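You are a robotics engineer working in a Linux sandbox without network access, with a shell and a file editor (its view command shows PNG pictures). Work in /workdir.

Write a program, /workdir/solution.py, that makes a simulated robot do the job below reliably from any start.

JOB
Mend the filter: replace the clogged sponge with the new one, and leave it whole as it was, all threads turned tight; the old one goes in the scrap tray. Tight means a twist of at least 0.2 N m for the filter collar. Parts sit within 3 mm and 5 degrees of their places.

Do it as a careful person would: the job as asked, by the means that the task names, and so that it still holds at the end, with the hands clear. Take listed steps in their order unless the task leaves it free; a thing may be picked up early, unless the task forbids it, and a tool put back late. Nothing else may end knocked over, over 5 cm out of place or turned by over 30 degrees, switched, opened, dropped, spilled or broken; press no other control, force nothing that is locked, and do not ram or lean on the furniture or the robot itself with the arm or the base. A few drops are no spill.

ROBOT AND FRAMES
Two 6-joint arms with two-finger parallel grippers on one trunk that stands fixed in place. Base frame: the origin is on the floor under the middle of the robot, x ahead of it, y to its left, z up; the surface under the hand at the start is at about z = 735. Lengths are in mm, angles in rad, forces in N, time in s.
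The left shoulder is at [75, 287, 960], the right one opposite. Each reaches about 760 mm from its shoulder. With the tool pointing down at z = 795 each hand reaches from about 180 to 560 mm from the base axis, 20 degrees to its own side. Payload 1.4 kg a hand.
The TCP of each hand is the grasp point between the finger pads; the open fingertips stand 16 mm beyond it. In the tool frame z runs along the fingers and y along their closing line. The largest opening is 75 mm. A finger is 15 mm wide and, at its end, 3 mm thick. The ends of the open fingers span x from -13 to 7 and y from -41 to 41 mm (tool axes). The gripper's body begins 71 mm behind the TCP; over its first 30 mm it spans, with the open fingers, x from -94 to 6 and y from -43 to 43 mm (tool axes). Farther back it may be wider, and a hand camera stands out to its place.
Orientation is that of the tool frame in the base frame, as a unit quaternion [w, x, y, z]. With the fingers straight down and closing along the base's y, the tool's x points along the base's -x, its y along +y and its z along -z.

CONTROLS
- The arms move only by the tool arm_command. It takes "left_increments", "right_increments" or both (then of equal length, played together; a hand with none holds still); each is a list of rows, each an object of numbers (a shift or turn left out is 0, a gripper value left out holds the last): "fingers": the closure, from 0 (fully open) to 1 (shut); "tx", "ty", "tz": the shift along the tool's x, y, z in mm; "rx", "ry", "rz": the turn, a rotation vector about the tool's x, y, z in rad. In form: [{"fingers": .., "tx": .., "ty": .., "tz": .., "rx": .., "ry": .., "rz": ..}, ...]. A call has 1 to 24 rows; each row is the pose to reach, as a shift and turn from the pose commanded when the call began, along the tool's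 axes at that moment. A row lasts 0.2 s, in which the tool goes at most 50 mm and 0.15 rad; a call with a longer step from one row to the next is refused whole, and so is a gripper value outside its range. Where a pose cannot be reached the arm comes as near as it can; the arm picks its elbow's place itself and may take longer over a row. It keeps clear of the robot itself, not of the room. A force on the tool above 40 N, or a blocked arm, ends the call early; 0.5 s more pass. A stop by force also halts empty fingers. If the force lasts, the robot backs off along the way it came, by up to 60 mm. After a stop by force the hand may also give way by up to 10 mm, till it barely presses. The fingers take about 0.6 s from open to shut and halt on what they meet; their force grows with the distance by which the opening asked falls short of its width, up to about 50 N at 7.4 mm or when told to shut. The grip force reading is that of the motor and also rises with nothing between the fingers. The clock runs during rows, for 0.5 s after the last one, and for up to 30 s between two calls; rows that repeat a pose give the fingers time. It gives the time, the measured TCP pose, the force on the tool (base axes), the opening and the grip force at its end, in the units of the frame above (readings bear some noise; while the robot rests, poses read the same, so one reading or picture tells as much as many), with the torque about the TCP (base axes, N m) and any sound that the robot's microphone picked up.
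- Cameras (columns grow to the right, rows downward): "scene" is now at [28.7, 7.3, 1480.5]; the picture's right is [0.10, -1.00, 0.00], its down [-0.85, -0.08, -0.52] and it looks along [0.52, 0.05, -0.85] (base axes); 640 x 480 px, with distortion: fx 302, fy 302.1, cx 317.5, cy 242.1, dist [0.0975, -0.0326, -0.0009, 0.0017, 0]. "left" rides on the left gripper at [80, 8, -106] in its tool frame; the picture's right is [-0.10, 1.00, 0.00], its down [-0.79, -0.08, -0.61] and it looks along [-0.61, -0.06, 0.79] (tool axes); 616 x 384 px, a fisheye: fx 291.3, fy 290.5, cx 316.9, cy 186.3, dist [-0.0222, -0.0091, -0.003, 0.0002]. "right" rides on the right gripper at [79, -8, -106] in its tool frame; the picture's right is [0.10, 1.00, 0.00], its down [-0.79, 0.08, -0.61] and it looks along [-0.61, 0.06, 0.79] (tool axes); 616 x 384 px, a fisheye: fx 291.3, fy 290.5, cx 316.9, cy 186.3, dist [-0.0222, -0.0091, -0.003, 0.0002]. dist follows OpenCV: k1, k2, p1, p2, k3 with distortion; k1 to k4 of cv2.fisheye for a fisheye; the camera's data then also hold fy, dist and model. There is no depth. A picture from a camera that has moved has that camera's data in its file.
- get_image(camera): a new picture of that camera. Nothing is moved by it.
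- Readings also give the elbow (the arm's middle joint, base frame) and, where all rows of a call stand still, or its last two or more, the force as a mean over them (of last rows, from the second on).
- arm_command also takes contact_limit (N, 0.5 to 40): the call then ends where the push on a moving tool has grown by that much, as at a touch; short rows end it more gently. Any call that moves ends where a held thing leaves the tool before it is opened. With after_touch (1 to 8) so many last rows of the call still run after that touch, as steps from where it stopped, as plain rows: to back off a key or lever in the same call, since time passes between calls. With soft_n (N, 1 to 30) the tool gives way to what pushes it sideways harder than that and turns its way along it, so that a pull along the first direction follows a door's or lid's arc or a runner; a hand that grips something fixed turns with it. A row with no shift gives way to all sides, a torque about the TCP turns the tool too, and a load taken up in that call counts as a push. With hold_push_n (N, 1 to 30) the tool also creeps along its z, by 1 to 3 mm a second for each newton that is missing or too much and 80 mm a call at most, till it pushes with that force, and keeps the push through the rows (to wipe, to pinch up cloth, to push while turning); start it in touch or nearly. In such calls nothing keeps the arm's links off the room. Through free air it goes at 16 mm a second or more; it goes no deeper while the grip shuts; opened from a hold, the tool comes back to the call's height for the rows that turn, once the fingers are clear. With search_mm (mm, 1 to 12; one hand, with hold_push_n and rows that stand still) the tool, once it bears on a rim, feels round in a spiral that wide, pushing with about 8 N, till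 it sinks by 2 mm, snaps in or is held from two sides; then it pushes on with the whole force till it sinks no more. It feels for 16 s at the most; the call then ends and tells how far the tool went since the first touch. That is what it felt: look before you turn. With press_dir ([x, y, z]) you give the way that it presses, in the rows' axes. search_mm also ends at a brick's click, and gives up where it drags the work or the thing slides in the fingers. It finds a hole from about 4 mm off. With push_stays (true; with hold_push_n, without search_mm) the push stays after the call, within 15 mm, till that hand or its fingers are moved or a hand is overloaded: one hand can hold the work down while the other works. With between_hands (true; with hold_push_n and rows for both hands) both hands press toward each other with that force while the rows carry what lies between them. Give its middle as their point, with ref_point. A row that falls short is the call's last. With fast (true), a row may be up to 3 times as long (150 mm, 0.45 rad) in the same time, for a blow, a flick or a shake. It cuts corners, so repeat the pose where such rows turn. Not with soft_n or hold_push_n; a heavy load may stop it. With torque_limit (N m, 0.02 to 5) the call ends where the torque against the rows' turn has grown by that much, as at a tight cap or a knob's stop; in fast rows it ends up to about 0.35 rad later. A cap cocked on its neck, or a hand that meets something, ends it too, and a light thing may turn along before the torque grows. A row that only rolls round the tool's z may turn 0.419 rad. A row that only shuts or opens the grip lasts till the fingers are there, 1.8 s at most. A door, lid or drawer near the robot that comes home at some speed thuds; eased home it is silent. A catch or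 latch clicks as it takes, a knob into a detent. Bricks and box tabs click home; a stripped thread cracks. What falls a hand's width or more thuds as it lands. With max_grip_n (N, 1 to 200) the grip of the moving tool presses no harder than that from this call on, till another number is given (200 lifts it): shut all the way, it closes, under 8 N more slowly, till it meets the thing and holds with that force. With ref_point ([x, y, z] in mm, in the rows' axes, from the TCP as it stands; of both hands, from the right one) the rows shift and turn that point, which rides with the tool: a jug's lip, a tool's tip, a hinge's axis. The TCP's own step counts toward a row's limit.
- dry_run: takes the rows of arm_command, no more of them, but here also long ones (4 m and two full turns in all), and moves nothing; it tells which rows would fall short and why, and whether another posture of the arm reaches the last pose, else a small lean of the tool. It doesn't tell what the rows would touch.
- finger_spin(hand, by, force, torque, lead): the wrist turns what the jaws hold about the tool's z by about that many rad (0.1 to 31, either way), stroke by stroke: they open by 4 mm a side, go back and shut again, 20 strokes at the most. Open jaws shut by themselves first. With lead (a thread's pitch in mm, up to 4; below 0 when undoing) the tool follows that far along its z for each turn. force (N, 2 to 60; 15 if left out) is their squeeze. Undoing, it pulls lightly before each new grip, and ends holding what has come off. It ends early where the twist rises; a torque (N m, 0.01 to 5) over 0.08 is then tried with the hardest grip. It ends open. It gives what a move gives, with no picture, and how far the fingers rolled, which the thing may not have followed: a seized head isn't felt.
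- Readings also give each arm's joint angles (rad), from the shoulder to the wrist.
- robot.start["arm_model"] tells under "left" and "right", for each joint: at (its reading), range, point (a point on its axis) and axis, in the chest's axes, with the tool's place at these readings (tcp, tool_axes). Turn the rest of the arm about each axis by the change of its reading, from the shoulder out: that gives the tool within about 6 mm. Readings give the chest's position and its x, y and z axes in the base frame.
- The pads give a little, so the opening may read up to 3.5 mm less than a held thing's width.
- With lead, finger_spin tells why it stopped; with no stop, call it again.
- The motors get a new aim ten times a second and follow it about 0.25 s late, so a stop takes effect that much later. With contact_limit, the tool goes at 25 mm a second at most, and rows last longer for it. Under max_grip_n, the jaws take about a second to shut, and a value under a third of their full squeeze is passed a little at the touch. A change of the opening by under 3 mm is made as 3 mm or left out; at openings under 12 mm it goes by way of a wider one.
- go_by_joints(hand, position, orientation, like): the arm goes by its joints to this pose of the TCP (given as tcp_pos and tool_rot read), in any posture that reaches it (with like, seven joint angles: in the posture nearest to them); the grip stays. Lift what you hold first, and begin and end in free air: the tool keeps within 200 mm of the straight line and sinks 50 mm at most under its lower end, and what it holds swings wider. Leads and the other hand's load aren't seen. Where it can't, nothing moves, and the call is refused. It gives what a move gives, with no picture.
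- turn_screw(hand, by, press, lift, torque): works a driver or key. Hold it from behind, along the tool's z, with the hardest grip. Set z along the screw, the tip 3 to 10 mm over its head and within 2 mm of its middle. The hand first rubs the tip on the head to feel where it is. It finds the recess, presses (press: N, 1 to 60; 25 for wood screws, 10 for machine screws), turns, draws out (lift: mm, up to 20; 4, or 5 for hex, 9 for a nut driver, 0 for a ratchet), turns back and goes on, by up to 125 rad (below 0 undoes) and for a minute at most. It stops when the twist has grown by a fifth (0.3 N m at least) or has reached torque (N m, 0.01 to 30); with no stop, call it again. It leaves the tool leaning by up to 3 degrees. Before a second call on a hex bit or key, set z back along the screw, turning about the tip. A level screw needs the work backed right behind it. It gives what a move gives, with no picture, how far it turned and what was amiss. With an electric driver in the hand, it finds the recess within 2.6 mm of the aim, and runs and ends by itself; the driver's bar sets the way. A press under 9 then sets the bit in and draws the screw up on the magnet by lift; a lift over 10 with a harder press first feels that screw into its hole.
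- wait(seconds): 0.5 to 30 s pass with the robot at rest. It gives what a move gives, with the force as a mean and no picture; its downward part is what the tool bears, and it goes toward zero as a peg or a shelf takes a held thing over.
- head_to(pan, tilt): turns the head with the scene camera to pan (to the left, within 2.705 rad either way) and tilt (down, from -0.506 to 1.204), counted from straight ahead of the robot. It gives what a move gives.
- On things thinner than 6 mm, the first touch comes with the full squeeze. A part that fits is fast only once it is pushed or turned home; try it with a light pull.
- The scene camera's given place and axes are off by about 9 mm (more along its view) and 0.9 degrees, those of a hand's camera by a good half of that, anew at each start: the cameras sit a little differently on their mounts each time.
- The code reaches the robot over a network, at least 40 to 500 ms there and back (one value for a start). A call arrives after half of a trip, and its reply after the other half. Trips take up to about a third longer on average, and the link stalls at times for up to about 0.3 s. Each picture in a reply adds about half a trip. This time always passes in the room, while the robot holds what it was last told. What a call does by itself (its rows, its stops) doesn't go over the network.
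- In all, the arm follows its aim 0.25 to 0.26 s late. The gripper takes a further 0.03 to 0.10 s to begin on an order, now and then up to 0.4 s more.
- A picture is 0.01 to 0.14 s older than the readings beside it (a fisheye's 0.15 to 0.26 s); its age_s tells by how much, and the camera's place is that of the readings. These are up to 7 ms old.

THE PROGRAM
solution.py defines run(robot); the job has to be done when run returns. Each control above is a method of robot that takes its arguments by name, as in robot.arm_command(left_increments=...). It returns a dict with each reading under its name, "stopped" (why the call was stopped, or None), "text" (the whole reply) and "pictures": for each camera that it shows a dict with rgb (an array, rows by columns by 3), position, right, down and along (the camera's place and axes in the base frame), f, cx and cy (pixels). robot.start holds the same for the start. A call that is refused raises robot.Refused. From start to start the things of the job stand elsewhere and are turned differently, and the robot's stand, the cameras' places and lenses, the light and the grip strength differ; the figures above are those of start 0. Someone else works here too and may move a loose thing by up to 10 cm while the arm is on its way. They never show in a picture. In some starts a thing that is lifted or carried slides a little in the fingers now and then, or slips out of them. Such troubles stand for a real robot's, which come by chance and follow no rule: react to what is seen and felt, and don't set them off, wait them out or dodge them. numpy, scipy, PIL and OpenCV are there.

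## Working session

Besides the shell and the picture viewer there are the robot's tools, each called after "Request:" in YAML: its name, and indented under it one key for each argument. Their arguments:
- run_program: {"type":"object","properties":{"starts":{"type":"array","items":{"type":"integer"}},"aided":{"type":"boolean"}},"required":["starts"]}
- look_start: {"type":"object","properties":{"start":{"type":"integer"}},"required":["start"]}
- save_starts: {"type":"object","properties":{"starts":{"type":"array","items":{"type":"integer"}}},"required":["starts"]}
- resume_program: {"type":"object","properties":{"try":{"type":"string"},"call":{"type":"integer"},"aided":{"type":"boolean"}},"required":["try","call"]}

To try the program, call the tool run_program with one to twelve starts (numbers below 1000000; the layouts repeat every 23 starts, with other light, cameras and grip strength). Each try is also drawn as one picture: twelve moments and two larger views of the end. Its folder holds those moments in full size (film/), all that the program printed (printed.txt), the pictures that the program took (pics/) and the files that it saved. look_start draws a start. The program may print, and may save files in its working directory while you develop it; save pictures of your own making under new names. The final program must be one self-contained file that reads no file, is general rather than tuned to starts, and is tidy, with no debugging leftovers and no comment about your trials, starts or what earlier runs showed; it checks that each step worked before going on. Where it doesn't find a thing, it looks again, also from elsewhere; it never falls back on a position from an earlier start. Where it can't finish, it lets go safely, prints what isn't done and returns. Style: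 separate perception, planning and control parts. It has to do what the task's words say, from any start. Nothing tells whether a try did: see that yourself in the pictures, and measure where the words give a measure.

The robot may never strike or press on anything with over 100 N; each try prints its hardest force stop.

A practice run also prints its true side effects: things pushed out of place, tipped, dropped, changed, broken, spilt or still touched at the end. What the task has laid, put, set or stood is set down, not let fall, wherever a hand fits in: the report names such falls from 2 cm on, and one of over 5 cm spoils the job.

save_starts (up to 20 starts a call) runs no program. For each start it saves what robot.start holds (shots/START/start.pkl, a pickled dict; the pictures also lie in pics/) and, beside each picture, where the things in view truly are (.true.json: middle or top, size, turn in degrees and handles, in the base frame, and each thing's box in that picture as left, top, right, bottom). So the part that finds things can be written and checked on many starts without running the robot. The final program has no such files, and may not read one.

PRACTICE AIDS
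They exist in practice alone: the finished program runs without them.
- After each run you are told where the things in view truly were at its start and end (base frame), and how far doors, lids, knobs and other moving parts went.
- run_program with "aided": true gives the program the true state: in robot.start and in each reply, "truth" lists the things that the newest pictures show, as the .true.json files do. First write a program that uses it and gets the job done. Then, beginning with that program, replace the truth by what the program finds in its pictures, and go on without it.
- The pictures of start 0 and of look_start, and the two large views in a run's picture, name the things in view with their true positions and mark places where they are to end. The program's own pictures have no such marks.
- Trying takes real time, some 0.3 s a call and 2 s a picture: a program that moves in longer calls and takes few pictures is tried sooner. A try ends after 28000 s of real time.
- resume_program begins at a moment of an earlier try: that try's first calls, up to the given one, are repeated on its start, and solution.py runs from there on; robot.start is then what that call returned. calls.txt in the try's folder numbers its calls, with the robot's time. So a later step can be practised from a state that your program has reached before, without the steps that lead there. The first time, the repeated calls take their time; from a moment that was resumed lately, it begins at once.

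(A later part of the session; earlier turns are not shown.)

```bash
cd /workdir && ls -la && ls src runs && wc -l src/*.py && cat src/a_geometry.py src/d_parts.py
```

```text
total 72
drwxr-xr-x  9 agent agent 4096 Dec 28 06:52 .
drwxr-xr-x 22 root  root  4096 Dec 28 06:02 ..
drwxr-xr-x  2 agent agent 4096 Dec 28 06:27 __pycache__
-rw-r--r--  1 agent agent  900 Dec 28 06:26 an1.py
-rw-r--r--  1 agent agent 2122 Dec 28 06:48 dev.py
-rw-r--r--  1 agent agent 2233 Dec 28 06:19 devlib.py
-rw-r--r--  1 agent agent 2492 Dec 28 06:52 expbase.py
-rw-r--r--  1 agent agent 2275 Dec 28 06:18 kin.py
-rw-r--r--  1 agent agent  810 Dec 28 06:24 mont.py
drwxr-xr-x  2 agent agent 4096 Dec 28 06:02 pics
-rwxr-xr-x  1 agent agent  116 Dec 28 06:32 py
drwxr-xr-x 15 agent agent 4096 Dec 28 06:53 runs
-rw-r--r--  1 agent agent 1464 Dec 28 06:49 shapefit.py
drwxr-xr-x 28 agent agent 4096 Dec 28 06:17 shots
-rw-r--r--  1 agent agent 1553 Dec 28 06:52 solution.py
drwxr-xr-x  2 agent agent 4096 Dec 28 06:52 src
drwxr-xr-x  3 agent agent 4096 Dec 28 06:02 start0
drwxr-xr-x  2 agent agent 4096 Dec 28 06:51 tmp
runs:
002_start1
004_start0
005_start0
005_start19
006_start0
006_start11
007_start0
007_start12
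007_start19
008_start0
008_start12
008_start19
009_start0

src:
a_geometry.py
b_vision.py
c_gripper.py
d_parts.py
e_arm.py
   95 src/a_geometry.py
  292 src/b_vision.py
   90 src/c_gripper.py
   25 src/d_parts.py
  225 src/e_arm.py
  727 total
import cv2
import numpy as np
from scipy.ndimage import gaussian_filter1d, uniform_filter1d
from scipy.spatial import ConvexHull
from scipy.spatial.transform import Rotation

# =============================================================================
# Geometry
# =============================================================================

UP = np.array([0.0, 0.0, 1.0])


def unit(v):
    v = np.asarray(v, float)
    return v / (np.linalg.norm(v, axis=-1, keepdims=True) + 1e-12)


def norm(v):
    return float(np.linalg.norm(v))


def turn(vector):
    return cv2.Rodrigues(np.array(vector, float))[0]


def rotvec(matrix):
    return Rotation.from_matrix(matrix).as_rotvec()


def angle_between(a, b):
    return float(np.arctan2(norm(np.cross(a, b)), np.dot(a, b)))


def swing(a, b):
    """The smallest rotation that takes direction a to direction b."""
    return turn(unit(np.cross(a, b)) * angle_between(a, b))


def across(v, axis):
    """The part of v at right angles to the unit vector axis."""
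    return v - axis * np.dot(v, axis)


def heading(yaw):
    return np.array([np.cos(yaw), np.sin(yaw), 0.0])


def wrap(angle):
    return (angle + np.pi) % (2 * np.pi) - np.pi


class Pose:
    """A rigid frame: origin p, and axes as the columns of R."""

    def __init__(self, p=(0.0, 0.0, 0.0), R=None):
        self.p = np.array(p, float)
        self.R = np.eye(3) if R is None else np.array(R, float)

    @staticmethod
    def along(p, axis):
        return Pose(p, swing(UP, unit(axis)))

    @property
    def axis(self):
        return self.R[:, 2]

    def __mul__(self, other):
        return Pose(self.p + self.R @ other.p, self.R @ other.R)

    def inverse(self):
        return Pose(-self.R.T @ self.p, self.R.T)

    def apply(self, points):
        return np.asarray(points, float) @ self.R.T + self.p

    def local(self, points):
        return (np.asarray(points, float) - self.p) @ self.R

    def shifted(self, offset):
        return Pose(self.p + offset, self.R)

    def raised(self, height):
        """The frame moved along its own z."""
        return self.shifted(self.axis * height)

    def turned(self, rotation, about):
        return Pose(about + rotation @ (self.p - about), rotation @ self.R)

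    def toward(self, other, share):
        return Pose(self.p + share * (other.p - self.p), self.R @ turn(share * rotvec(self.R.T @ other.R)))

    def gap(self, other):
        """Distance (mm) and angle (rad) to another pose."""
        return norm(other.p - self.p), norm(rotvec(self.R.T @ other.R))


# =============================================================================
# Perception: the things of the job
# =============================================================================

BOARD_Z = 744.0

# Shapes as stacks of (radius, bottom, top, colour), from each part's own underside.
FOOT = [(54.6, 0, 10.7, "dark"), (30.4, 10.7, 40, "dark")]
OLD_SPONGE = [(29, 0, 50, "brown")]
NEW_SPONGE = [(29, 0, 50, "blue")]
COLLAR = [(21.9, -0.7, 14.4, "green")]
TUBE = [(15.6, 0.5, 16.6, "pale"), (11.3, 16.6, 86, "pale")]
SPONGE_SEAT, COLLAR_SEAT, TUBE_SEAT = 40.0, 90.0, 108.0


def lifted(shape, height):
    return [(radius, low + height, high + height, colour) for radius, low, high, colour in shape]


def tool_frame(position, yaw, tilt=0.0, tilt_yaw=None):
    """The tool pointing down with its body toward yaw, its fingers then swung by tilt toward tilt_yaw."""
    upright = turn(UP * yaw) @ np.diag([-1.0, 1.0, -1.0])
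    return Pose(position, turn(heading((yaw if tilt_yaw is None else tilt_yaw) - np.pi / 2) * tilt) @ upright)
```

```bash
cd /workdir && cat src/e_arm.py && cat expbase.py && cat solution.py
```

```text
# =============================================================================
# Control: the arms
# =============================================================================

class Kinematics:
    """An arm's chain of joints, from the robot's own description of it."""

    def __init__(self, model, chest):
        self.used = [i for i, (low, high) in enumerate(model["range"]) if high > low]
        self.home = np.array(model["at"])[self.used]
        self.limits = np.array(model["range"])[self.used]
        self.points = chest.apply(np.array(model["point"])[self.used])
        self.axes = unit(np.array(model["axis"])[self.used]) @ chest.R.T
        self.tool = chest * Pose(model["tcp"], Rotation.from_matrix(np.array(model["tool_axes"]).T).as_matrix())
        self.shoulder = self.points[0]

    def chain(self, q):
        """The tool's pose, and a point on each joint's axis and that axis."""
        R, shift = np.eye(3), np.zeros(3)
        points, axes = np.empty((6, 3)), np.empty((6, 3))
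        for i in range(6):
            points[i], axes[i] = R @ self.points[i] + shift, R @ self.axes[i]
            R = R @ turn(self.axes[i] * (q[i] - self.home[i]))
            shift = points[i] - R @ self.points[i]
        return Pose(shift, R) * self.tool, points, axes

    def forward(self, q):
        return self.chain(q)[0]

    def inverse(self, pose, seed, margin=0.0):
        """Joint angles that come nearest to the pose, and the miss (mm, with 200 mm to a rad)."""
        q = np.array(seed, float)
        low, high = self.limits[:, 0] + margin, self.limits[:, 1] - margin
        for _ in range(30):
            tool, points, axes = self.chain(q)
            miss = np.r_[pose.p - tool.p, 200 * rotvec(pose.R @ tool.R.T)]
            if norm(miss) < 0.02:
                break
            jacobian = np.vstack([np.cross(axes, tool.p - points).T, 200 * axes.T])
            step = jacobian.T @ np.linalg.solve(jacobian @ jacobian.T + 30 * np.eye(6), miss)
            moved = np.clip(q + step * min(1.0, 0.5 / np.abs(step).max()), low, high)
            if np.abs(moved - q).max() < 1e-5:
                break
            q = moved
        return q, norm(miss)


class Link:
    """The robot's controls, keeping the newest readings."""

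    def __init__(self, robot):
        self.robot = robot
        self.readings = dict(robot.start)
        self.arms = []

    def call(self, control, **arguments):
        reply = getattr(self.robot, control)(**arguments)
        self.readings.update(reply)
        if "time" in reply:
            for arm in self.arms:
                arm.read()
        return reply

    def picture(self, camera):
        return self.call("get_image", camera=camera)["pictures"][camera]


# How far each joint's command has to lead before friction lets it follow (rad).
DEAD_BAND = np.array([0.008, 0.021, 0.022, 0.022, 0.016, 0.014])
ROW_SHIFT, ROW_TURN, MAX_ROWS = 45.0, 0.14, 24


class Arm:
    """One arm: calibrated poses, and moves that make up for its joints' friction."""

    def __init__(self, link, name):
        start = link.robot.start
        self.link, self.name = link, name
        self.side = 1 if name == "left" else -1
        chest = Pose(start["chest position"], np.array(start["chest axes"]).T)
        self.kinematics = Kinematics(start["arm_model"][name], chest)
        self.offset = np.zeros(6)  # true joint angles minus read ones
        self.lead = np.zeros(6)  # commanded joint angles minus read ones
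        self.q = None
        self.read()
        picture = start["pictures"][name]
        camera = Pose(picture["position"], np.column_stack([picture["right"], picture["down"], picture["along"]]))
        self.mount = self.tool.inverse() * Pose(camera.p, Rotation.from_matrix(camera.R).as_matrix())
        self.sightings = []
        link.arms.append(self)

    # --- state ---

    def read(self):
        readings = self.link.readings
        w, x, y, z = readings[f"{self.name}_tool_rot"]
        tool = Pose(readings[f"{self.name}_tcp_pos"], Rotation.from_quat([x, y, z, w]).as_matrix())
        q = self.kinematics.inverse(tool, np.array(readings[f"{self.name}_joint angles"])[self.kinematics.used], -0.1)[0]
        if self.q is not None:
            self.lead = self.lead - (q - self.q)
        self.q = q
        self.opening = float(readings[f"{self.name}_grip_width"])
        self.force = np.array(readings[f"{self.name}_wrist_force"])
        self.torque = np.array(readings[f"{self.name}_ft_torque"])

    @property
    def tool(self):
        return self.kinematics.forward(self.q + self.offset)

    def solve(self, pose, seed=None):
        """Read joint angles that put the tool at this pose, and by how much they miss it."""
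        q, miss = self.kinematics.inverse(pose, (self.q if seed is None else seed) + self.offset, -0.1)
        return q - self.offset, miss

    def view(self):
        tool = self.tool
        return View(self.link.picture(self.name), tool * self.mount, Gripper(tool, self.opening))

    def calibrate(self, pose, lean_error, height_error):
        """Refine the joint offsets from a thing that was just seen at pose and stands upright on the board.

        Returns its pose as the refined arm sees it.
        """
        in_tool = self.tool.inverse() * pose
        self.sightings.append((self.q, in_tool, np.array([lean_error, lean_error, height_error])))
        self.sightings = self.sightings[-30:]

        def misfit(offset):
            rows = [offset / 0.035]
            for age, (q, seen, error) in enumerate(reversed(self.sightings)):
                placed = self.kinematics.forward(q + offset) * seen
                rows.append(np.r_[placed.axis[:2], placed.p[2] - BOARD_Z] / error / (1 + 0.15 * age))
            return np.concatenate(rows)

        for _ in range(2):
            here = misfit(self.offset)
            jacobian = np.column_stack([(misfit(self.offset + 1e-4 * e) - here) / 1e-4 for e in np.eye(6)])
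            weighted = jacobian.T / (1 + (here / 3) ** 2)
            self.offset = self.offset - np.linalg.solve(weighted @ jacobian, weighted @ here)
        return self.tool * in_tool

    # --- motion ---

    def _rows(self, commands, fingers):
        """Commanded joint angles as the rows of one call."""
        origin = self.kinematics.forward(self.q + self.lead).inverse()
        rows = []
        for command in commands:
            step = origin * self.kinematics.forward(command)
            row = dict(zip(("tx", "ty", "tz", "rx", "ry", "rz"), map(float, np.r_[step.p, rotvec(step.R)])))
            rows.append(row if fingers is None else {**row, "fingers": float(fingers)})
        return rows

    def play(self, commands, fingers=None, **options):
        """Command these joint angles in turn. Returns why the arm stopped early, or None."""
        spaced, last = [], self.q + self.lead
        for command in commands:
            shift, angle = self.kinematics.forward(last).gap(self.kinematics.forward(command))
            count = int(1.1 * max(shift / ROW_SHIFT, angle / ROW_TURN)) + 1
            spaced += [last + (command - last) * (i + 1) / count for i in range(count)]
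            last = command
        for first in range(0, len(spaced), MAX_ROWS):
            part = spaced[first:first + MAX_ROWS]
            reply = self.link.call("arm_command", **{f"{self.name}_increments": self._rows(part, fingers)}, **options)
            if reply["stopped"]:
                self.lead = np.zeros(6)
                return reply["stopped"]
            self.lead = part[-1] - self.q
        return None

    def follow(self, path, fingers=None, hold=2, **options):
        """Run along these joint angles through free air, leading each joint by its dead band."""
        path = np.vstack([self.q, path])
        lead, commands = np.clip(self.lead, -DEAD_BAND, DEAD_BAND), []
        for i in range(1, len(path)):
            ahead = path[min(i + 1, len(path) - 1)] - path[max(i - 2, 0)]
            moving = np.abs(ahead) > 0.15 * DEAD_BAND
            lead = np.where(moving, np.sign(ahead) * DEAD_BAND, lead)
            commands.append(path[i] + lead)
        stopped = self.play(commands + [commands[-1]] * hold + [path[-1] + 0.3 * lead], fingers, **options)
        if not stopped:
            slid = np.abs(self.q - path[max(0, len(path) - 5)]) > 0.7 * DEAD_BAND
            self.lead = np.where(slid & moving, 0.3 * lead, np.clip(self.lead, -DEAD_BAND, DEAD_BAND))
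        return stopped

    def line(self, pose, pace=25.0, start=None):
        """Joint angles along the straight line to a pose, pace mm to a row."""
        q = self.q if start is None else start
        origin = self.kinematics.forward(q + self.offset)
        shift, angle = origin.gap(pose)
        count = int(max(shift, 250 * angle) / pace) + 1
        path = []
        for i in range(count):
            q = self.solve(origin.toward(pose, (i + 1) / count), q)[0]
            path.append(q)
        return path

    def move(self, pose, pace=25.0, fingers=None, **options):
        return self.follow(self.line(pose, pace), fingers, **options)

    def _downward(self, q):
        """The sense of each joint for a short way down on which sideways shifts cancel."""
        tool, points, axes = self.kinematics.chain(q + self.offset)
        motion = np.cross(axes, tool.p - points)
        return np.array([1, 1, 1, -1, -np.sign(np.dot(motion[0], motion[4])) or 1, 1])

    def settle(self, pose, tolerance=1.2, tries=3, fingers=None):
        """Come down on a pose from a little above, all joints sliding, till the readings agree with it."""
        for _ in range(tries):
            goal = self.solve(pose)[0]
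            band = DEAD_BAND * self._downward(goal)
            stopped = self.play([goal + share * band for share in (-2.4, -2.4, -1.0, 0.1, 1, 1, 1, 0.3)], fingers)
            if stopped:
                return stopped
            self.lead = 0.3 * band
            shift, angle = self.tool.gap(pose)
            if shift < tolerance and angle < 0.012 * tolerance:
                break
        return None

    def set_fingers(self, opening, squeeze=None, rows=2):
        options = {} if squeeze is None else {"max_grip_n": squeeze}
        self.play([self.q + self.lead] * rows, np.clip(1 - opening / FULL_OPENING, 0, 1), **options)
import glob,pickle,sys
for f in sorted(glob.glob('/workdir/src/[a-y]_*.py')): exec(compile(open(f).read(),f,'exec'))
np.set_printoptions(precision=1,suppress=True,linewidth=220)
DBG=open('dbg.txt','w'); LOG=[]; OV=[0]
def say(*a): print(f'[{len(LOG)-1}]',*a,file=DBG,flush=True)
_call=Link.call
def call(self,control,**k):
    o=_call(self,control,**k); LOG.append((control,k,o))
    if o['stopped']: say('STOPPED',control,o['stopped'])
    extra=[l for l in o['text'].split('\n') if not l.startswith(('left_','right_','time','chest','head pan','taken','left joints','right joints'))]
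    if extra: say('TEXT',extra)
    return o
Link.call=call
def tr(L,names=('filter foot','lift tube','filter collar','clogged sponge','new sponge')):
    return ' '.join(f"{t['name'].split()[t['name'][0] in 'fl']}{[int(x) for x in t['centre']]}y{t['yaw']:.0f}t{t['tilt']}" for t in L.readings.get('truth',[]) if t['name'] in names)
def rep(a,tag=''):
    say(tag,a.name,a.tool.p,'lead',1000*a.lead,'F',a.force,'T',(100*a.torque).round(),'w',a.opening,a.link.readings[a.name+'_grasp_force'])
def overlay(view,bodies,tag=''):
    from PIL import Image,ImageDraw
    im=Image.fromarray((255*(view.rgb/255)**0.75).astype('uint8')).resize((view.width*2,view.height*2),Image.BICUBIC); d=ImageDraw.Draw(im)
    for b,c in zip(bodies,['red','yellow','cyan','magenta']*3):
        for u,v in (view.project(b.pose.apply(b.outline(view,[o for o in bodies if o is not b])[0]))+.5)*2: d.rectangle([u-.5,v-.5,u+.5,v+.5],fill=c)
    if view.fisheye: im=im.rotate(180)
    im.save(f'ov_{len(LOG)-1:03d}{tag}.jpg',quality=90)
def wrap_run(main):
    def run(robot):
        LOG.append(('start',{},robot.start))
        try: main(Link(robot))
        finally: pickle.dump(LOG,open('log.pkl','wb'))
    return run
WHOLE=FOOT+lifted(OLD_SPONGE,40)+lifted(COLLAR,90)+lifted(TUBE,108)
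def look(a,shape,pose,slack=50,cal=True):
    v=a.view(); b=Body(shape,pose)
    if slack>12: b.acquire(v,slack).fit(v,15,0.07)
    b.fit(v,5,0.04); overlay(v,[b])
    was=b.pose
    if cal: b.pose=a.calibrate(b.pose,0.008,1.5)
    say('look',a.name,was.p,np.degrees(was.axis[:2]),'->',b.pose.p,np.degrees(b.pose.axis[:2]),'q%.2f'%b.quality,b.count,'off',1000*a.offset,tr(a.link,('filter foot',)))
    return b.pose
def mountcal(a):
    a.mount,q=calibrate_mount(a.mount,[(a.link.robot.start['pictures'][a.name],75),(a.link.picture(a.name),75)]); say('mount',a.mount.p,q)
def azim(a,p): d=p-a.kinematics.shoulder; return np.arctan2(d[1],d[0])
exec(open('/workdir/expbase.py').read())
def main(L):
    l=Arm(L,'left'); r=Arm(L,'right')
    F=np.array([t for t in L.robot.start['truth'] if t['name']=='filter foot'][0]['centre'])-(0,0,61)
    al,ar=azim(l,F),azim(r,F)
    l.move(tool_frame(F-heading(al)*170+UP*250,al,0.15),35); mountcal(l)
    r.move(tool_frame(F-heading(ar)*220+UP*250,ar,0.15),35); mountcal(r)
    Fr=look(r,WHOLE,Pose(F))
    ah=ar-0.25
    def hp(d,z): 
        T=tool_frame(Fr.p-heading(ah)*d+UP*z,ah+np.pi/2,0.8,ah); return T.raised(-16).shifted(T.R[:,0]*1)
    r.move(hp(120,130)); Fr=look(r,WHOLE,Fr)
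    r.move(hp(60,60),fingers=1); Fr=look(r,WHOLE,Fr,20)
    r.settle(hp(43,22)); rep(r,str(hp(43,22).p)); Fr=look(r,WHOLE,Fr,10)
    r.settle(hp(43,18)); rep(r,str(hp(43,18).p))
    for z in (10,0,-10,-20,-30,-40):
        q=r.solve(hp(43,z))[0]; r.play([q+DEAD_BAND*r._downward(q)*(0,1,1,1,0,0)]*3); rep(r,f'z{z}')
        if r.force[2]>25: break
    Fr=look(r,WHOLE,Fr,10,False)
    Fl=look(l,WHOLE,Pose(F))
    l.move(tool_frame(Fl.p+UP*235-heading(al)*20,al,0.25)); Fl=look(l,WHOLE,Fl,20)
    g=lambda z: tool_frame(Fl.p+UP*z,al,0.25)
    l.move(g(200)); l.settle(g(165)); rep(l,str(g(165).p)); Fl=look(l,WHOLE,Fl,10)
    l.settle(g(165)); rep(l,str(g(165).p))
    l.set_fingers(0,40); rep(l,'grip')
    for z in range(175,270,8):
        q=l.solve(g(z))[0]; l.play([q]*2); rep(l,f'z{z}'); rep(r); say(tr(L,('filter foot','lift tube')))
        if l.tool.p[2]>744+190: break
    L.picture('left');L.picture('right');L.picture('scene'); say(tr(L))
run=wrap_run(main)
```

```bash
cd /workdir && cat src/b_vision.py src/c_gripper.py && cat dev.py mont.py
```

```text
# =============================================================================
# Perception: pictures, colours and outline fitting
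# =============================================================================

# Colours as (red/green, blue/green, brightness) in logs, after balancing on the work board:
# for each, one or more (mean, spread) pairs.
COLOURS = {
    "board": [((0.18, -0.32, -0.05), (0.04, 0.07, 0.25))],
    "green": [((-0.70, -0.45, -0.55), (0.30, 0.20, 0.45))],
    "blue": [((-0.60, 0.40, -0.50), (0.30, 0.15, 0.50))],
    "brown": [((0.19, -0.45, -0.85), (0.07, 0.14, 0.35))],
    "dark": [((0.02, -0.03, -1.05), (0.08, 0.10, 0.45))],
    "pale": [((-0.06, -0.04, 0.00), (0.04, 0.05, 0.35))],
}
CLUTTER = 0.04  # likelihood of a pixel being none of these


class View:
    """A picture with its camera: projection both ways and per-pixel colour classes."""

    def __init__(self, picture, pose=None, gripper=None):
        self.rgb = np.asarray(picture["rgb"]).astype(np.float32)
        self.height, self.width = self.rgb.shape[:2]
        self.focal = np.array([picture["f"], picture.get("fy", picture["f"])], float)
        self.centre = np.array([picture["cx"], picture["cy"]], float)
        self.dist = np.asarray(picture.get("dist", np.zeros(5)), float)
        self.fisheye = picture.get("model") == "fisheye"
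        axes = np.column_stack([picture["right"], picture["down"], picture["along"]])
        self.pose = pose or Pose(picture["position"], axes)
        self.gripper = gripper
        self._balance()
        self._shares = self._clear = None

    def _balance(self):
        logs = np.log(cv2.GaussianBlur(self.rgb, (0, 0), 0.7) + 8.0)
        tone = np.dstack([logs[..., 0] - logs[..., 1], logs[..., 2] - logs[..., 1], logs[..., 1]])
        sample = tone[::3, ::3].reshape(-1, 3)
        board = np.array([0.19, -0.33, np.log(140.0)])
        for _ in range(6):
            near = (np.abs(sample - board) < (0.08, 0.09, 0.6)).all(axis=1)
            if near.sum() < 150:
                break
            board = np.median(sample[near], axis=0)
        self.tone = (tone - board + (0.18, -0.32, 0.0)).astype(np.float32)
        self.colour = (self.rgb / np.exp(board[2])).astype(np.float32)

    def share(self, name):
        """Per pixel, the probability that it shows this colour."""
        if self._shares is None:
            likely = {}
            for key, modes in COLOURS.items():
                likely[key] = sum(
                    np.exp(-0.5 * (((self.tone - np.float32(mean)) / np.float32(spread)) ** 2).sum(axis=2))
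                    for mean, spread in modes)
            total = sum(likely.values()) + CLUTTER
            self._shares = {key: (value / total).astype(np.float32) for key, value in likely.items()}
        return self._shares[name]

    def clear(self):
        """Per pixel, whether it shows the room rather than the gripper or the lens's border."""
        if self._clear is None:
            grid = np.stack(np.meshgrid(np.arange(1.5, self.width, 4), np.arange(1.5, self.height, 4)), axis=-1)
            free = self.shows(grid, 0.0)
            if self.gripper:
                free &= np.isinf(self.gripper.hits(self.pose.p, self.rays(grid.reshape(-1, 2)))[0]).reshape(free.shape)
            self._clear = cv2.resize(free.astype(np.float32), (self.width, self.height)) > 0.6
        return self._clear

    def _bend(self, theta):
        k, t2 = self.dist, theta ** 2
        return theta * (1 + t2 * (k[0] + t2 * (k[1] + t2 * (k[2] + t2 * k[3]))))

    def _distort(self, xy):
        k1, k2, p1, p2, k3 = self.dist
        x, y = xy[..., 0], xy[..., 1]
        r2 = np.minimum(x * x + y * y, 3.0)
        gain = 1 + r2 * (k1 + r2 * (k2 + r2 * k3))
        return np.stack([x * gain + 2 * p1 * x * y + p2 * (r2 + 2 * x * x),
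                         y * gain + p1 * (r2 + 2 * y * y) + 2 * p2 * x * y], axis=-1)

    def project(self, points):
        local = self.pose.local(points)
        if self.fisheye:
            radial = np.hypot(local[..., 0], local[..., 1]) + 1e-9
            theta = np.minimum(np.arctan2(radial, local[..., 2]), 1.5)
            flat = local[..., :2] * (self._bend(theta) / radial)[..., None]
        else:
            flat = self._distort(local[..., :2] / np.maximum(local[..., 2:], 1.0))
        return flat * self.focal + self.centre

    def rays(self, pixels):
        flat = (np.asarray(pixels, float) - self.centre) / self.focal
        if self.fisheye:
            bent = np.linalg.norm(flat, axis=-1) + 1e-9
            theta = bent.copy()
            for _ in range(6):
                theta = np.minimum(theta + bent - self._bend(theta), 1.5)
            local = np.concatenate([flat * (np.sin(theta) / bent)[..., None], np.cos(theta)[..., None]], axis=-1)
        else:
            xy = flat.copy()
            for _ in range(8):
                xy += flat - self._distort(xy)
            local = unit(np.concatenate([xy, np.ones_like(xy[..., :1])], axis=-1))
        return local @ self.pose.R.T

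    def on_plane(self, pixels, plane):
        """Where the pixels' rays meet the xy plane of a frame."""
        rays = self.rays(pixels)
        reach = np.dot(plane.p - self.pose.p, plane.axis) / np.minimum(rays @ plane.axis, -1e-3)
        return self.pose.p + rays * reach[..., None]

    def shows(self, pixels, margin=4.0):
        pixels = np.asarray(pixels)
        inside = ((pixels > margin) & (pixels < (self.width - 1 - margin, self.height - 1 - margin))).all(axis=-1)
        if self.fisheye:
            inside &= np.linalg.norm(pixels - self.centre, axis=-1) < 292 - margin
        return inside

    @staticmethod
    def sample(image, pixels):
        pixels = np.asarray(pixels, np.float32)
        grid = pixels.reshape(1, -1, 2) if pixels.ndim == 2 else pixels
        values = cv2.remap(image, grid[..., 0], grid[..., 1], cv2.INTER_LINEAR, borderMode=cv2.BORDER_REPLICATE)
        return values[0] if pixels.ndim == 2 else values


class Edges:
    """Edge evidence along the normals of a predicted outline; the normals point outward."""

    STEP = 0.5

    def __init__(self, view, pixels, normals, colours, reach):
        self.pixels, self.normals = pixels, normals
        pad = 8
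        count = int(reach / self.STEP) + pad
        offsets = np.arange(-count, count + 1) * self.STEP
        lines = pixels[:, None] + normals[:, None] * offsets[None, :, None]
        tangents = normals[:, None, ::-1] * (1, -1)
        profile = sum(view.sample(view.colour, lines + shift * tangents) for shift in (-1.2, 0, 1.2)) / 3
        slope = gaussian_filter1d(profile, 1.3, axis=1, order=1) / self.STEP
        level = uniform_filter1d(profile.mean(axis=2), 11, axis=1) + 0.3
        grey = slope.mean(axis=2, keepdims=True)
        strength = np.sqrt(grey[..., 0] ** 2 + 2.0 * ((slope - grey) ** 2).sum(axis=2)) / level
        own = np.zeros(strength.shape, np.float32)
        for name in set(colours):
            rows = colours == name
            own[rows] = view.sample(view.share(name), lines[rows])
        own = uniform_filter1d(own, 5, axis=1)
        inner, outer = np.roll(own, 5, axis=1), np.roll(own, -5, axis=1)
        before, after = np.roll(strength, 1, axis=1), np.roll(strength, -1, axis=1)
        peak = (strength >= before) & (strength > after)
        contrast = strength ** 2 / (strength ** 2 + 0.035 ** 2)
        weight = peak * contrast * (0.1 + 0.9 * inner) * (1.0 - 0.9 * outer)
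        shift = 0.5 * (before - after) / np.minimum(before - 2 * strength + after, -1e-9)
        weight[:, :pad] = weight[:, -pad:] = 0
        best = np.argsort(-weight, axis=1)[:, :6]
        self.weight = np.take_along_axis(weight, best, axis=1)
        self.offset = offsets[best] + self.STEP * np.clip(np.take_along_axis(shift, best, axis=1), -1, 1)

    def match(self, pixels, blur):
        """For the outline moved to these pixels: the way to its edges, and the belief in each."""
        at = ((pixels - self.pixels) * self.normals).sum(axis=-1)
        miss = self.offset - at[..., None]
        near = self.weight * np.exp(-0.5 * (miss / blur) ** 2)
        total = near.sum(axis=-1)
        return (near * miss).sum(axis=-1) / (total + 1e-9), total / (total + 0.12)


def cylinder_hits(origin, rays, radius, low, high):
    """Distance along each ray to an upright cylinder round the z axis (inf for a miss)."""
    a = rays[:, 0] ** 2 + rays[:, 1] ** 2 + 1e-12
    b = rays[:, 0] * origin[0] + rays[:, 1] * origin[1]
    root = b * b - a * (origin[0] ** 2 + origin[1] ** 2 - radius ** 2)
    half = np.sqrt(np.maximum(root, 0))
    rise = np.where(np.abs(rays[:, 2]) < 1e-9, 1e-9, rays[:, 2])
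    t0, t1 = (low - origin[2]) / rise, (high - origin[2]) / rise
    enter = np.maximum((-b - half) / a, np.minimum(t0, t1))
    leave = np.minimum((-b + half) / a, np.maximum(t0, t1))
    return np.where((root > 0) & (enter <= leave) & (enter > 0), enter, np.inf)


class Body:
    """A stack of cylinders (radius, bottom, top, colour) on one axis, at a pose."""

    def __init__(self, shape, pose):
        self.shape, self.pose = list(shape), pose
        self.quality, self.count, self.spread = 0.0, 0, np.inf

    def hits(self, origin, rays):
        """Distance to the body along each ray, and the index of the cylinder that is met."""
        start, local = self.pose.local(origin), rays @ self.pose.R
        depths = np.array([cylinder_hits(start, local, r, low, high) for r, low, high, _ in self.shape])
        return depths.min(axis=0), depths.argmin(axis=0)

    def _contours(self, eye, spacing):
        """Rims and flanks as seen from eye: points, tangents, points inside and cylinder indices."""
        found = []
        for index, (radius, low, high, _) in enumerate(self.shape):
            angles = np.linspace(0, 2 * np.pi, max(12, int(2 * np.pi * radius / spacing)), endpoint=False)
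            ring = np.column_stack([np.cos(angles), np.sin(angles), 0 * angles])
            facing = (ring[:, :2] * (eye[:2] - radius * ring[:, :2])).sum(axis=1) > 0
            for level, open_face in ((low, eye[2] < low), (high, eye[2] > high)):
                rim = ring[(facing != open_face) | (high - low < 0.5)]
                points = rim * radius + UP * level
                found.append((points, np.cross(UP, rim), 0.9 * rim * radius + UP * (0.9 * level + 0.05 * (low + high)),
                              np.full(len(rim), index)))
            distance = np.hypot(eye[0], eye[1])
            if distance > 1.1 * radius and high - low > spacing:
                levels = np.arange(low + spacing / 2, high, spacing)[:, None] * UP
                for side in (-1, 1):
                    flank = radius * heading(np.arctan2(eye[1], eye[0]) + side * np.arccos(radius / distance))
                    found.append((levels + flank, 0 * levels + UP, levels + 0.9 * flank, np.full(len(levels), index)))
        return [np.concatenate(column) for column in zip(*found)]

    def outline(self, view, others=(), masked=True):
        """Visible colour borders: points in the body's frame, their image normals and inner colours."""
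        eye = self.pose.local(view.pose.p)
        points, tangents, inside, index = self._contours(eye, max(1.5, norm(eye) / 110))
        pixels = view.project(self.pose.apply(points))
        normals = unit(view.project(self.pose.apply(points + 0.1 * tangents)) - pixels)[:, ::-1] * (1, -1)
        normals *= np.sign(((pixels - view.project(self.pose.apply(inside))) * normals).sum(axis=1))[:, None]
        colours = np.array([part[3] for part in self.shape])
        depth = np.linalg.norm(points - eye, axis=1)
        inner_rays, outer_rays = view.rays(pixels - 1.5 * normals), view.rays(pixels + 1.5 * normals)
        inner_depth, inner = self.hits(view.pose.p, inner_rays)
        outer_depth, outer = self.hits(view.pose.p, outer_rays)
        keep = view.shows(pixels) & np.isfinite(inner_depth) & (inner == index)
        keep &= np.isinf(outer_depth) | ((colours[outer] != colours[index]) & (outer_depth > depth - 4))
        gripper = view.gripper if masked else None
        for other in list(others) + ([gripper] if gripper else []):
            for rays in (inner_rays, outer_rays):
                keep &= other.hits(view.pose.p, rays)[0] > depth
        if gripper:
            keep &= (colours[index] != "dark") | np.isinf(gripper.hits(view.pose.p, outer_rays)[0])
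        return points[keep], normals[keep], colours[index][keep]

    def acquire(self, view, slack):
        """Slide the body across the picture, by up to slack mm, to where its colours lie."""
        points, normals, colours = self.outline(view, masked=False)
        if len(points) < 12:
            return self
        middle = self.pose.apply(points.mean(axis=0))
        pixels = view.project(self.pose.apply(points))
        reach = int(np.clip(slack * view.focal[0] / norm(middle - view.pose.p), 2, 120))
        score = np.zeros((2 * reach + 1, 2 * reach + 1), np.float32)
        pad = reach + 8
        for name in set(colours):
            share = np.pad(cv2.GaussianBlur(view.share(name) * view.clear(), (0, 0), 2.0), pad)
            rows = colours == name
            for sign, weight in ((-1, 1.0), (1, -0.7)):
                for u, v in np.rint(pixels[rows] + 3 * sign * normals[rows]).astype(int) + pad - reach:
                    score += weight * share[v:v + 2 * reach + 1, u:u + 2 * reach + 1]
        shift = np.array(np.unravel_index(score.argmax(), score.shape))[::-1] - reach
        start = view.project(middle)
        was, now = view.rays(np.array([start, start + shift]))
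        self.pose = self.pose.shifted((now - was) * norm(middle - view.pose.p))
        return self

    def fit(self, view, slack, lean, others=(), reach=None):
        """Move the body onto its outline in the picture.

        slack (mm) and lean (rad) tell how well its place and its axis are known beforehand.
        """
        prior = self.pose
        middle = UP * np.mean([part[2] for part in self.shape])
        scale = view.focal[0] / norm(prior.apply(middle) - view.pose.p)
        reach = reach or float(np.clip(2.0 * slack * scale, 5, 40))
        stiffness = np.diag([slack ** -2] * 3 + [lean ** -2] * 2)
        for blurs in ((reach / 2, reach / 3, reach / 4.5, 2.0), (2.0, 1.5, 1.2), (1.2, 1.0, 0.8)):
            points, normals, colours = self.outline(view, others)
            if len(points) < 12:
                self.quality, self.count, self.spread = 0.0, 0, np.inf
                return self
            edges = Edges(view, view.project(self.pose.apply(points)), normals, colours, 2 * blurs[0] + 2)
            for blur in np.repeat(blurs, 3):
                placed, pivot = self.pose.apply(points), self.pose.apply(middle)
                pixels = view.project(placed)
                miss, belief = edges.match(pixels, blur)
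                pull = np.column_stack([((view.project(placed + 0.1 * e) - pixels) * normals).sum(axis=1) / 0.1
                                        for e in np.eye(3)])
                tilts = self.pose.R[:, :2]
                jacobian = np.hstack([pull, np.cross(placed - pivot, pull) @ tilts])
                weighted = jacobian.T * belief / max(blur, 1.5) ** 2
                off = np.r_[pivot - prior.apply(middle), np.cross(prior.axis, self.pose.axis) @ tilts]
                information = weighted @ jacobian + stiffness
                step = np.linalg.solve(information, weighted @ miss - stiffness @ off)
                self.pose = self.pose.turned(turn(tilts @ step[3:]), pivot).shifted(step[:3])
        self.quality, self.count = float(np.mean(belief)), len(points)
        self.spread = float(np.sqrt(np.trace(np.linalg.inv(information)[:3, :3])))
        return self


# =============================================================================
# Perception: the gripper as its own camera sees it
# =============================================================================

FULL_OPENING = 75.0
TIP_REACH = 16.0  # the fingertips stand this far beyond the TCP
# Outline of a finger from its camera, in tool axes with y from the pad: outer edge, tip, back edge.
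FINGER_OUTLINE = np.array([(6, 18.2, -37.5), (6, 7.1, -11), (6, 2.4, 16), (6, 0, 16), (-8, 0, 16), (-33.8, 0, -21.5)])
FINGER_PIECES = (
    [(x, y, z) for z, back, thick in ((17, -9, 3.4), (-11, -28, 8.2)) for x in (7, back) for y in (-0.7, thick)],
    [(x, y, z) for z, back, thick in ((-11, -28, 8.2), (-45, -52, 23), (-66, -70, 26))
     for x in (7, back) for y in (-0.7, thick)],
)
GRIPPER_BODY = [(x, y, z) for x in (-94, 7) for y in (-43, 43) for z in (-110, -58)]


class Gripper:
    """The fingers and their body as convex pieces, for telling what they hide."""

    def __init__(self, tool, opening):
        self.pose = tool
        pieces = [(np.array(piece, float) + (0, opening / 2, 0)) * (1, side, 1)
                  for piece in FINGER_PIECES for side in (-1, 1)]
        self.planes = [ConvexHull(piece).equations for piece in pieces + [GRIPPER_BODY]]

    def hits(self, origin, rays):
        start, local = self.pose.local(origin), rays @ self.pose.R
        depth = np.full(len(rays), np.inf)
        for planes in self.planes:
            speed = local @ planes[:, :3].T
            speed[np.abs(speed) < 1e-9] = 1e-9
            t = -(planes[:, :3] @ start + planes[:, 3]) / speed
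            enter = np.where(speed < 0, t, -np.inf).max(axis=1)
            leave = np.where(speed > 0, t, np.inf).min(axis=1)
            depth = np.minimum(depth, np.where((enter <= leave) & (enter > 0), enter, np.inf))
        return depth, None


def finger_outline(opening):
    """Points on the outline of both fingers, with tangents that run the same way round each."""
    shares = (np.linspace(0.05, 0.9, 10), np.linspace(0.1, 0.9, 10), (0.4, 0.5, 0.6), (0.3, 0.5, 0.7),
              np.linspace(0.1, 1.0, 12))
    points, tangents = [], []
    for side in (-1, 1):
        corners = (FINGER_OUTLINE + (0, opening / 2, 0)) * (1, side, 1)
        for start, end, along in list(zip(corners, corners[1:], shares))[:5 if opening > 40 else 3]:
            points += [start + share * (end - start) for share in along]
            tangents += [side * unit(end - start)] * len(along)
    return np.array(points), np.array(tangents)


def calibrate_mount(nominal, shots):
    """The camera's true pose on the gripper, from pictures of the fingers: [(picture, opening)].

    Returns the pose and the share of the fingers' outline that was found.
    """
    views = [(View(picture, nominal), *finger_outline(opening)) for picture, opening in shots]

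    def mount(error):
        return Pose(nominal.p + error[:3], turn(error[3:] / 200) @ nominal.R)

    def project(error):
        for view, _, _ in views:
            view.pose = mount(error)
        return [view.project(points) for view, points, _ in views]

    def evidence(error, reach):
        found = []
        for (view, points, tangents), pixels in zip(views, project(error)):
            normals = unit(view.project(points + 0.1 * tangents) - pixels)[:, ::-1] * (-1, 1)
            found.append(Edges(view, pixels, normals, np.full(len(points), "dark"), reach))
        return found

    steps = np.arange(-13.5, 13.6, 1.5)
    grid = np.stack(np.meshgrid(steps, steps, steps), axis=-1).reshape(-1, 3)
    score = np.mean([edges.match(view.project(points[None] - grid[:, None]), 2.0)[1].mean(axis=1)
                     for edges, (view, points, _) in zip(evidence(np.zeros(6), 34), views)], axis=0)
    error = np.r_[grid[np.argmax(score - 0.0003 * (grid ** 2).sum(axis=1))], 0, 0, 0]
    stiffness = np.diag(np.array([4.0, 4.0, 4.0, 1.1, 1.1, 1.1]) ** -2)
    for blur in (2.5, 2.0, 1.5, 1.2, 1.0, 1.0):
        found = evidence(error, 7)
        miss, belief = map(np.concatenate, zip(*[edges.match(edges.pixels, blur) for edges in found]))
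        jacobian = np.column_stack([
            np.concatenate([((pixels - edges.pixels) * edges.normals).sum(axis=1) / 0.1
                            for pixels, edges in zip(project(error + 0.1 * e), found)]) for e in np.eye(6)])
        weighted = jacobian.T * belief
        error += np.linalg.solve(weighted @ jacobian + stiffness, weighted @ miss - stiffness @ error)
    return mount(error), float(belief.mean())
import glob,pickle,json,sys
import numpy as np
from PIL import Image, ImageDraw
from mont import mont
np.set_printoptions(precision=2,suppress=True,linewidth=200)
for f in sorted(glob.glob('/workdir/src/[a-y]_*.py')): exec(compile(open(f).read(),f,'exec'))
def draw(view,bodies,s=3,box=None,extra=(),gam=0.75,rot=False,size=None):
    px=[view.project(b.pose.apply(b.outline(view,[o for o in bodies if o is not b])[0])) for b in bodies]+[np.atleast_2d(e) for e in extra]
    A=np.vstack(px) if px else np.zeros((0,2))
    if box is None:
        if len(A)==0: box=(0,0,view.width,view.height)
        else:
            c=(A.min(0)+A.max(0))/2; h=(A.max(0)-A.min(0)).max()/2+12; box=tuple(int(v) for v in np.r_[c-h,c+h])
    if size: s=size/(box[2]-box[0])
    im=Image.fromarray((255*(view.rgb/255)**gam).astype('uint8')).crop(box); im=im.resize((int(im.width*s),int(im.height*s)),Image.BICUBIC)
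    d=ImageDraw.Draw(im)
    for P,c in zip(px,['red','yellow','cyan','magenta']*5):
        for u,v in (P-box[:2]+0.5)*s: d.rectangle([u-.5,v-.5,u+.5,v+.5],fill=c)
    return np.array(im.rotate(180) if rot else im)
def loadlog(d): return pickle.load(open(d+'/log.pkl','rb'))
def pics(log,cam=None):
    last={}
    for i,(n,k,o) in enumerate(log):
        last.update(o)
        for c,p in o.get('pictures',{}).items():
            if cam is None or c in cam: yield i,c,p,dict(last)
def truth(o): return {t['name']:t for t in o.get('truth',[])}
def shot(s):
    d=pickle.load(open(f'shots/{s}/start.pkl','rb')); T={}
    for c in ['scene','left','right']:
        for t in json.load(open(f'shots/{s}/pics/000_{c}.true.json'))['things']: T[t['name']]=t
    return d,T
def toolpose(o,h):
    q=o[h+'_tool_rot']; return Pose(o[h+'_tcp_pos'],Rotation.from_quat([*q[1:],q[0]]).as_matrix())
def nominal(h):
    s=1 if h=='left' else -1
    R=np.array([[-0.0976*s,0.9952,0],[-0.7873,-0.0772*s,-0.6117],[-0.6088,-0.0597*s,0.7911]]).T
    return Pose([79.5,8*s,-105.9],Rotation.from_matrix(R).as_matrix())
def campose(p): return Pose(p['position'],Rotation.from_matrix(np.column_stack([p['right'],p['down'],p['along']])).as_matrix())
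import sys
from PIL import Image, ImageDraw
def mont(files,out='tmp/m.png',cols=3,scale=1.0,crop=None,rot=False):
    ims=[]
    for f in files:
        im=Image.open(f).convert('RGB') if isinstance(f,str) else Image.fromarray(f)
        if crop: im=im.crop(crop)
        if rot: im=im.rotate(180)
        im=im.resize((int(im.width*scale),int(im.height*scale)),Image.LANCZOS)
        if isinstance(f,str): ImageDraw.Draw(im).text((3,3),f.split('/')[-1],fill=(255,255,0))
        ims.append(im)
    w=max(i.width for i in ims);h=max(i.height for i in ims)
    W=Image.new('RGB',(w*min(cols,len(ims)),h*((len(ims)+cols-1)//cols)))
    for i,im in enumerate(ims): W.paste(im,(w*(i%cols),h*(i//cols)))
    W.save(out)
if __name__=='__main__':
    mont(sys.argv[3:],cols=int(sys.argv[1]),scale=float(sys.argv[2]))
```

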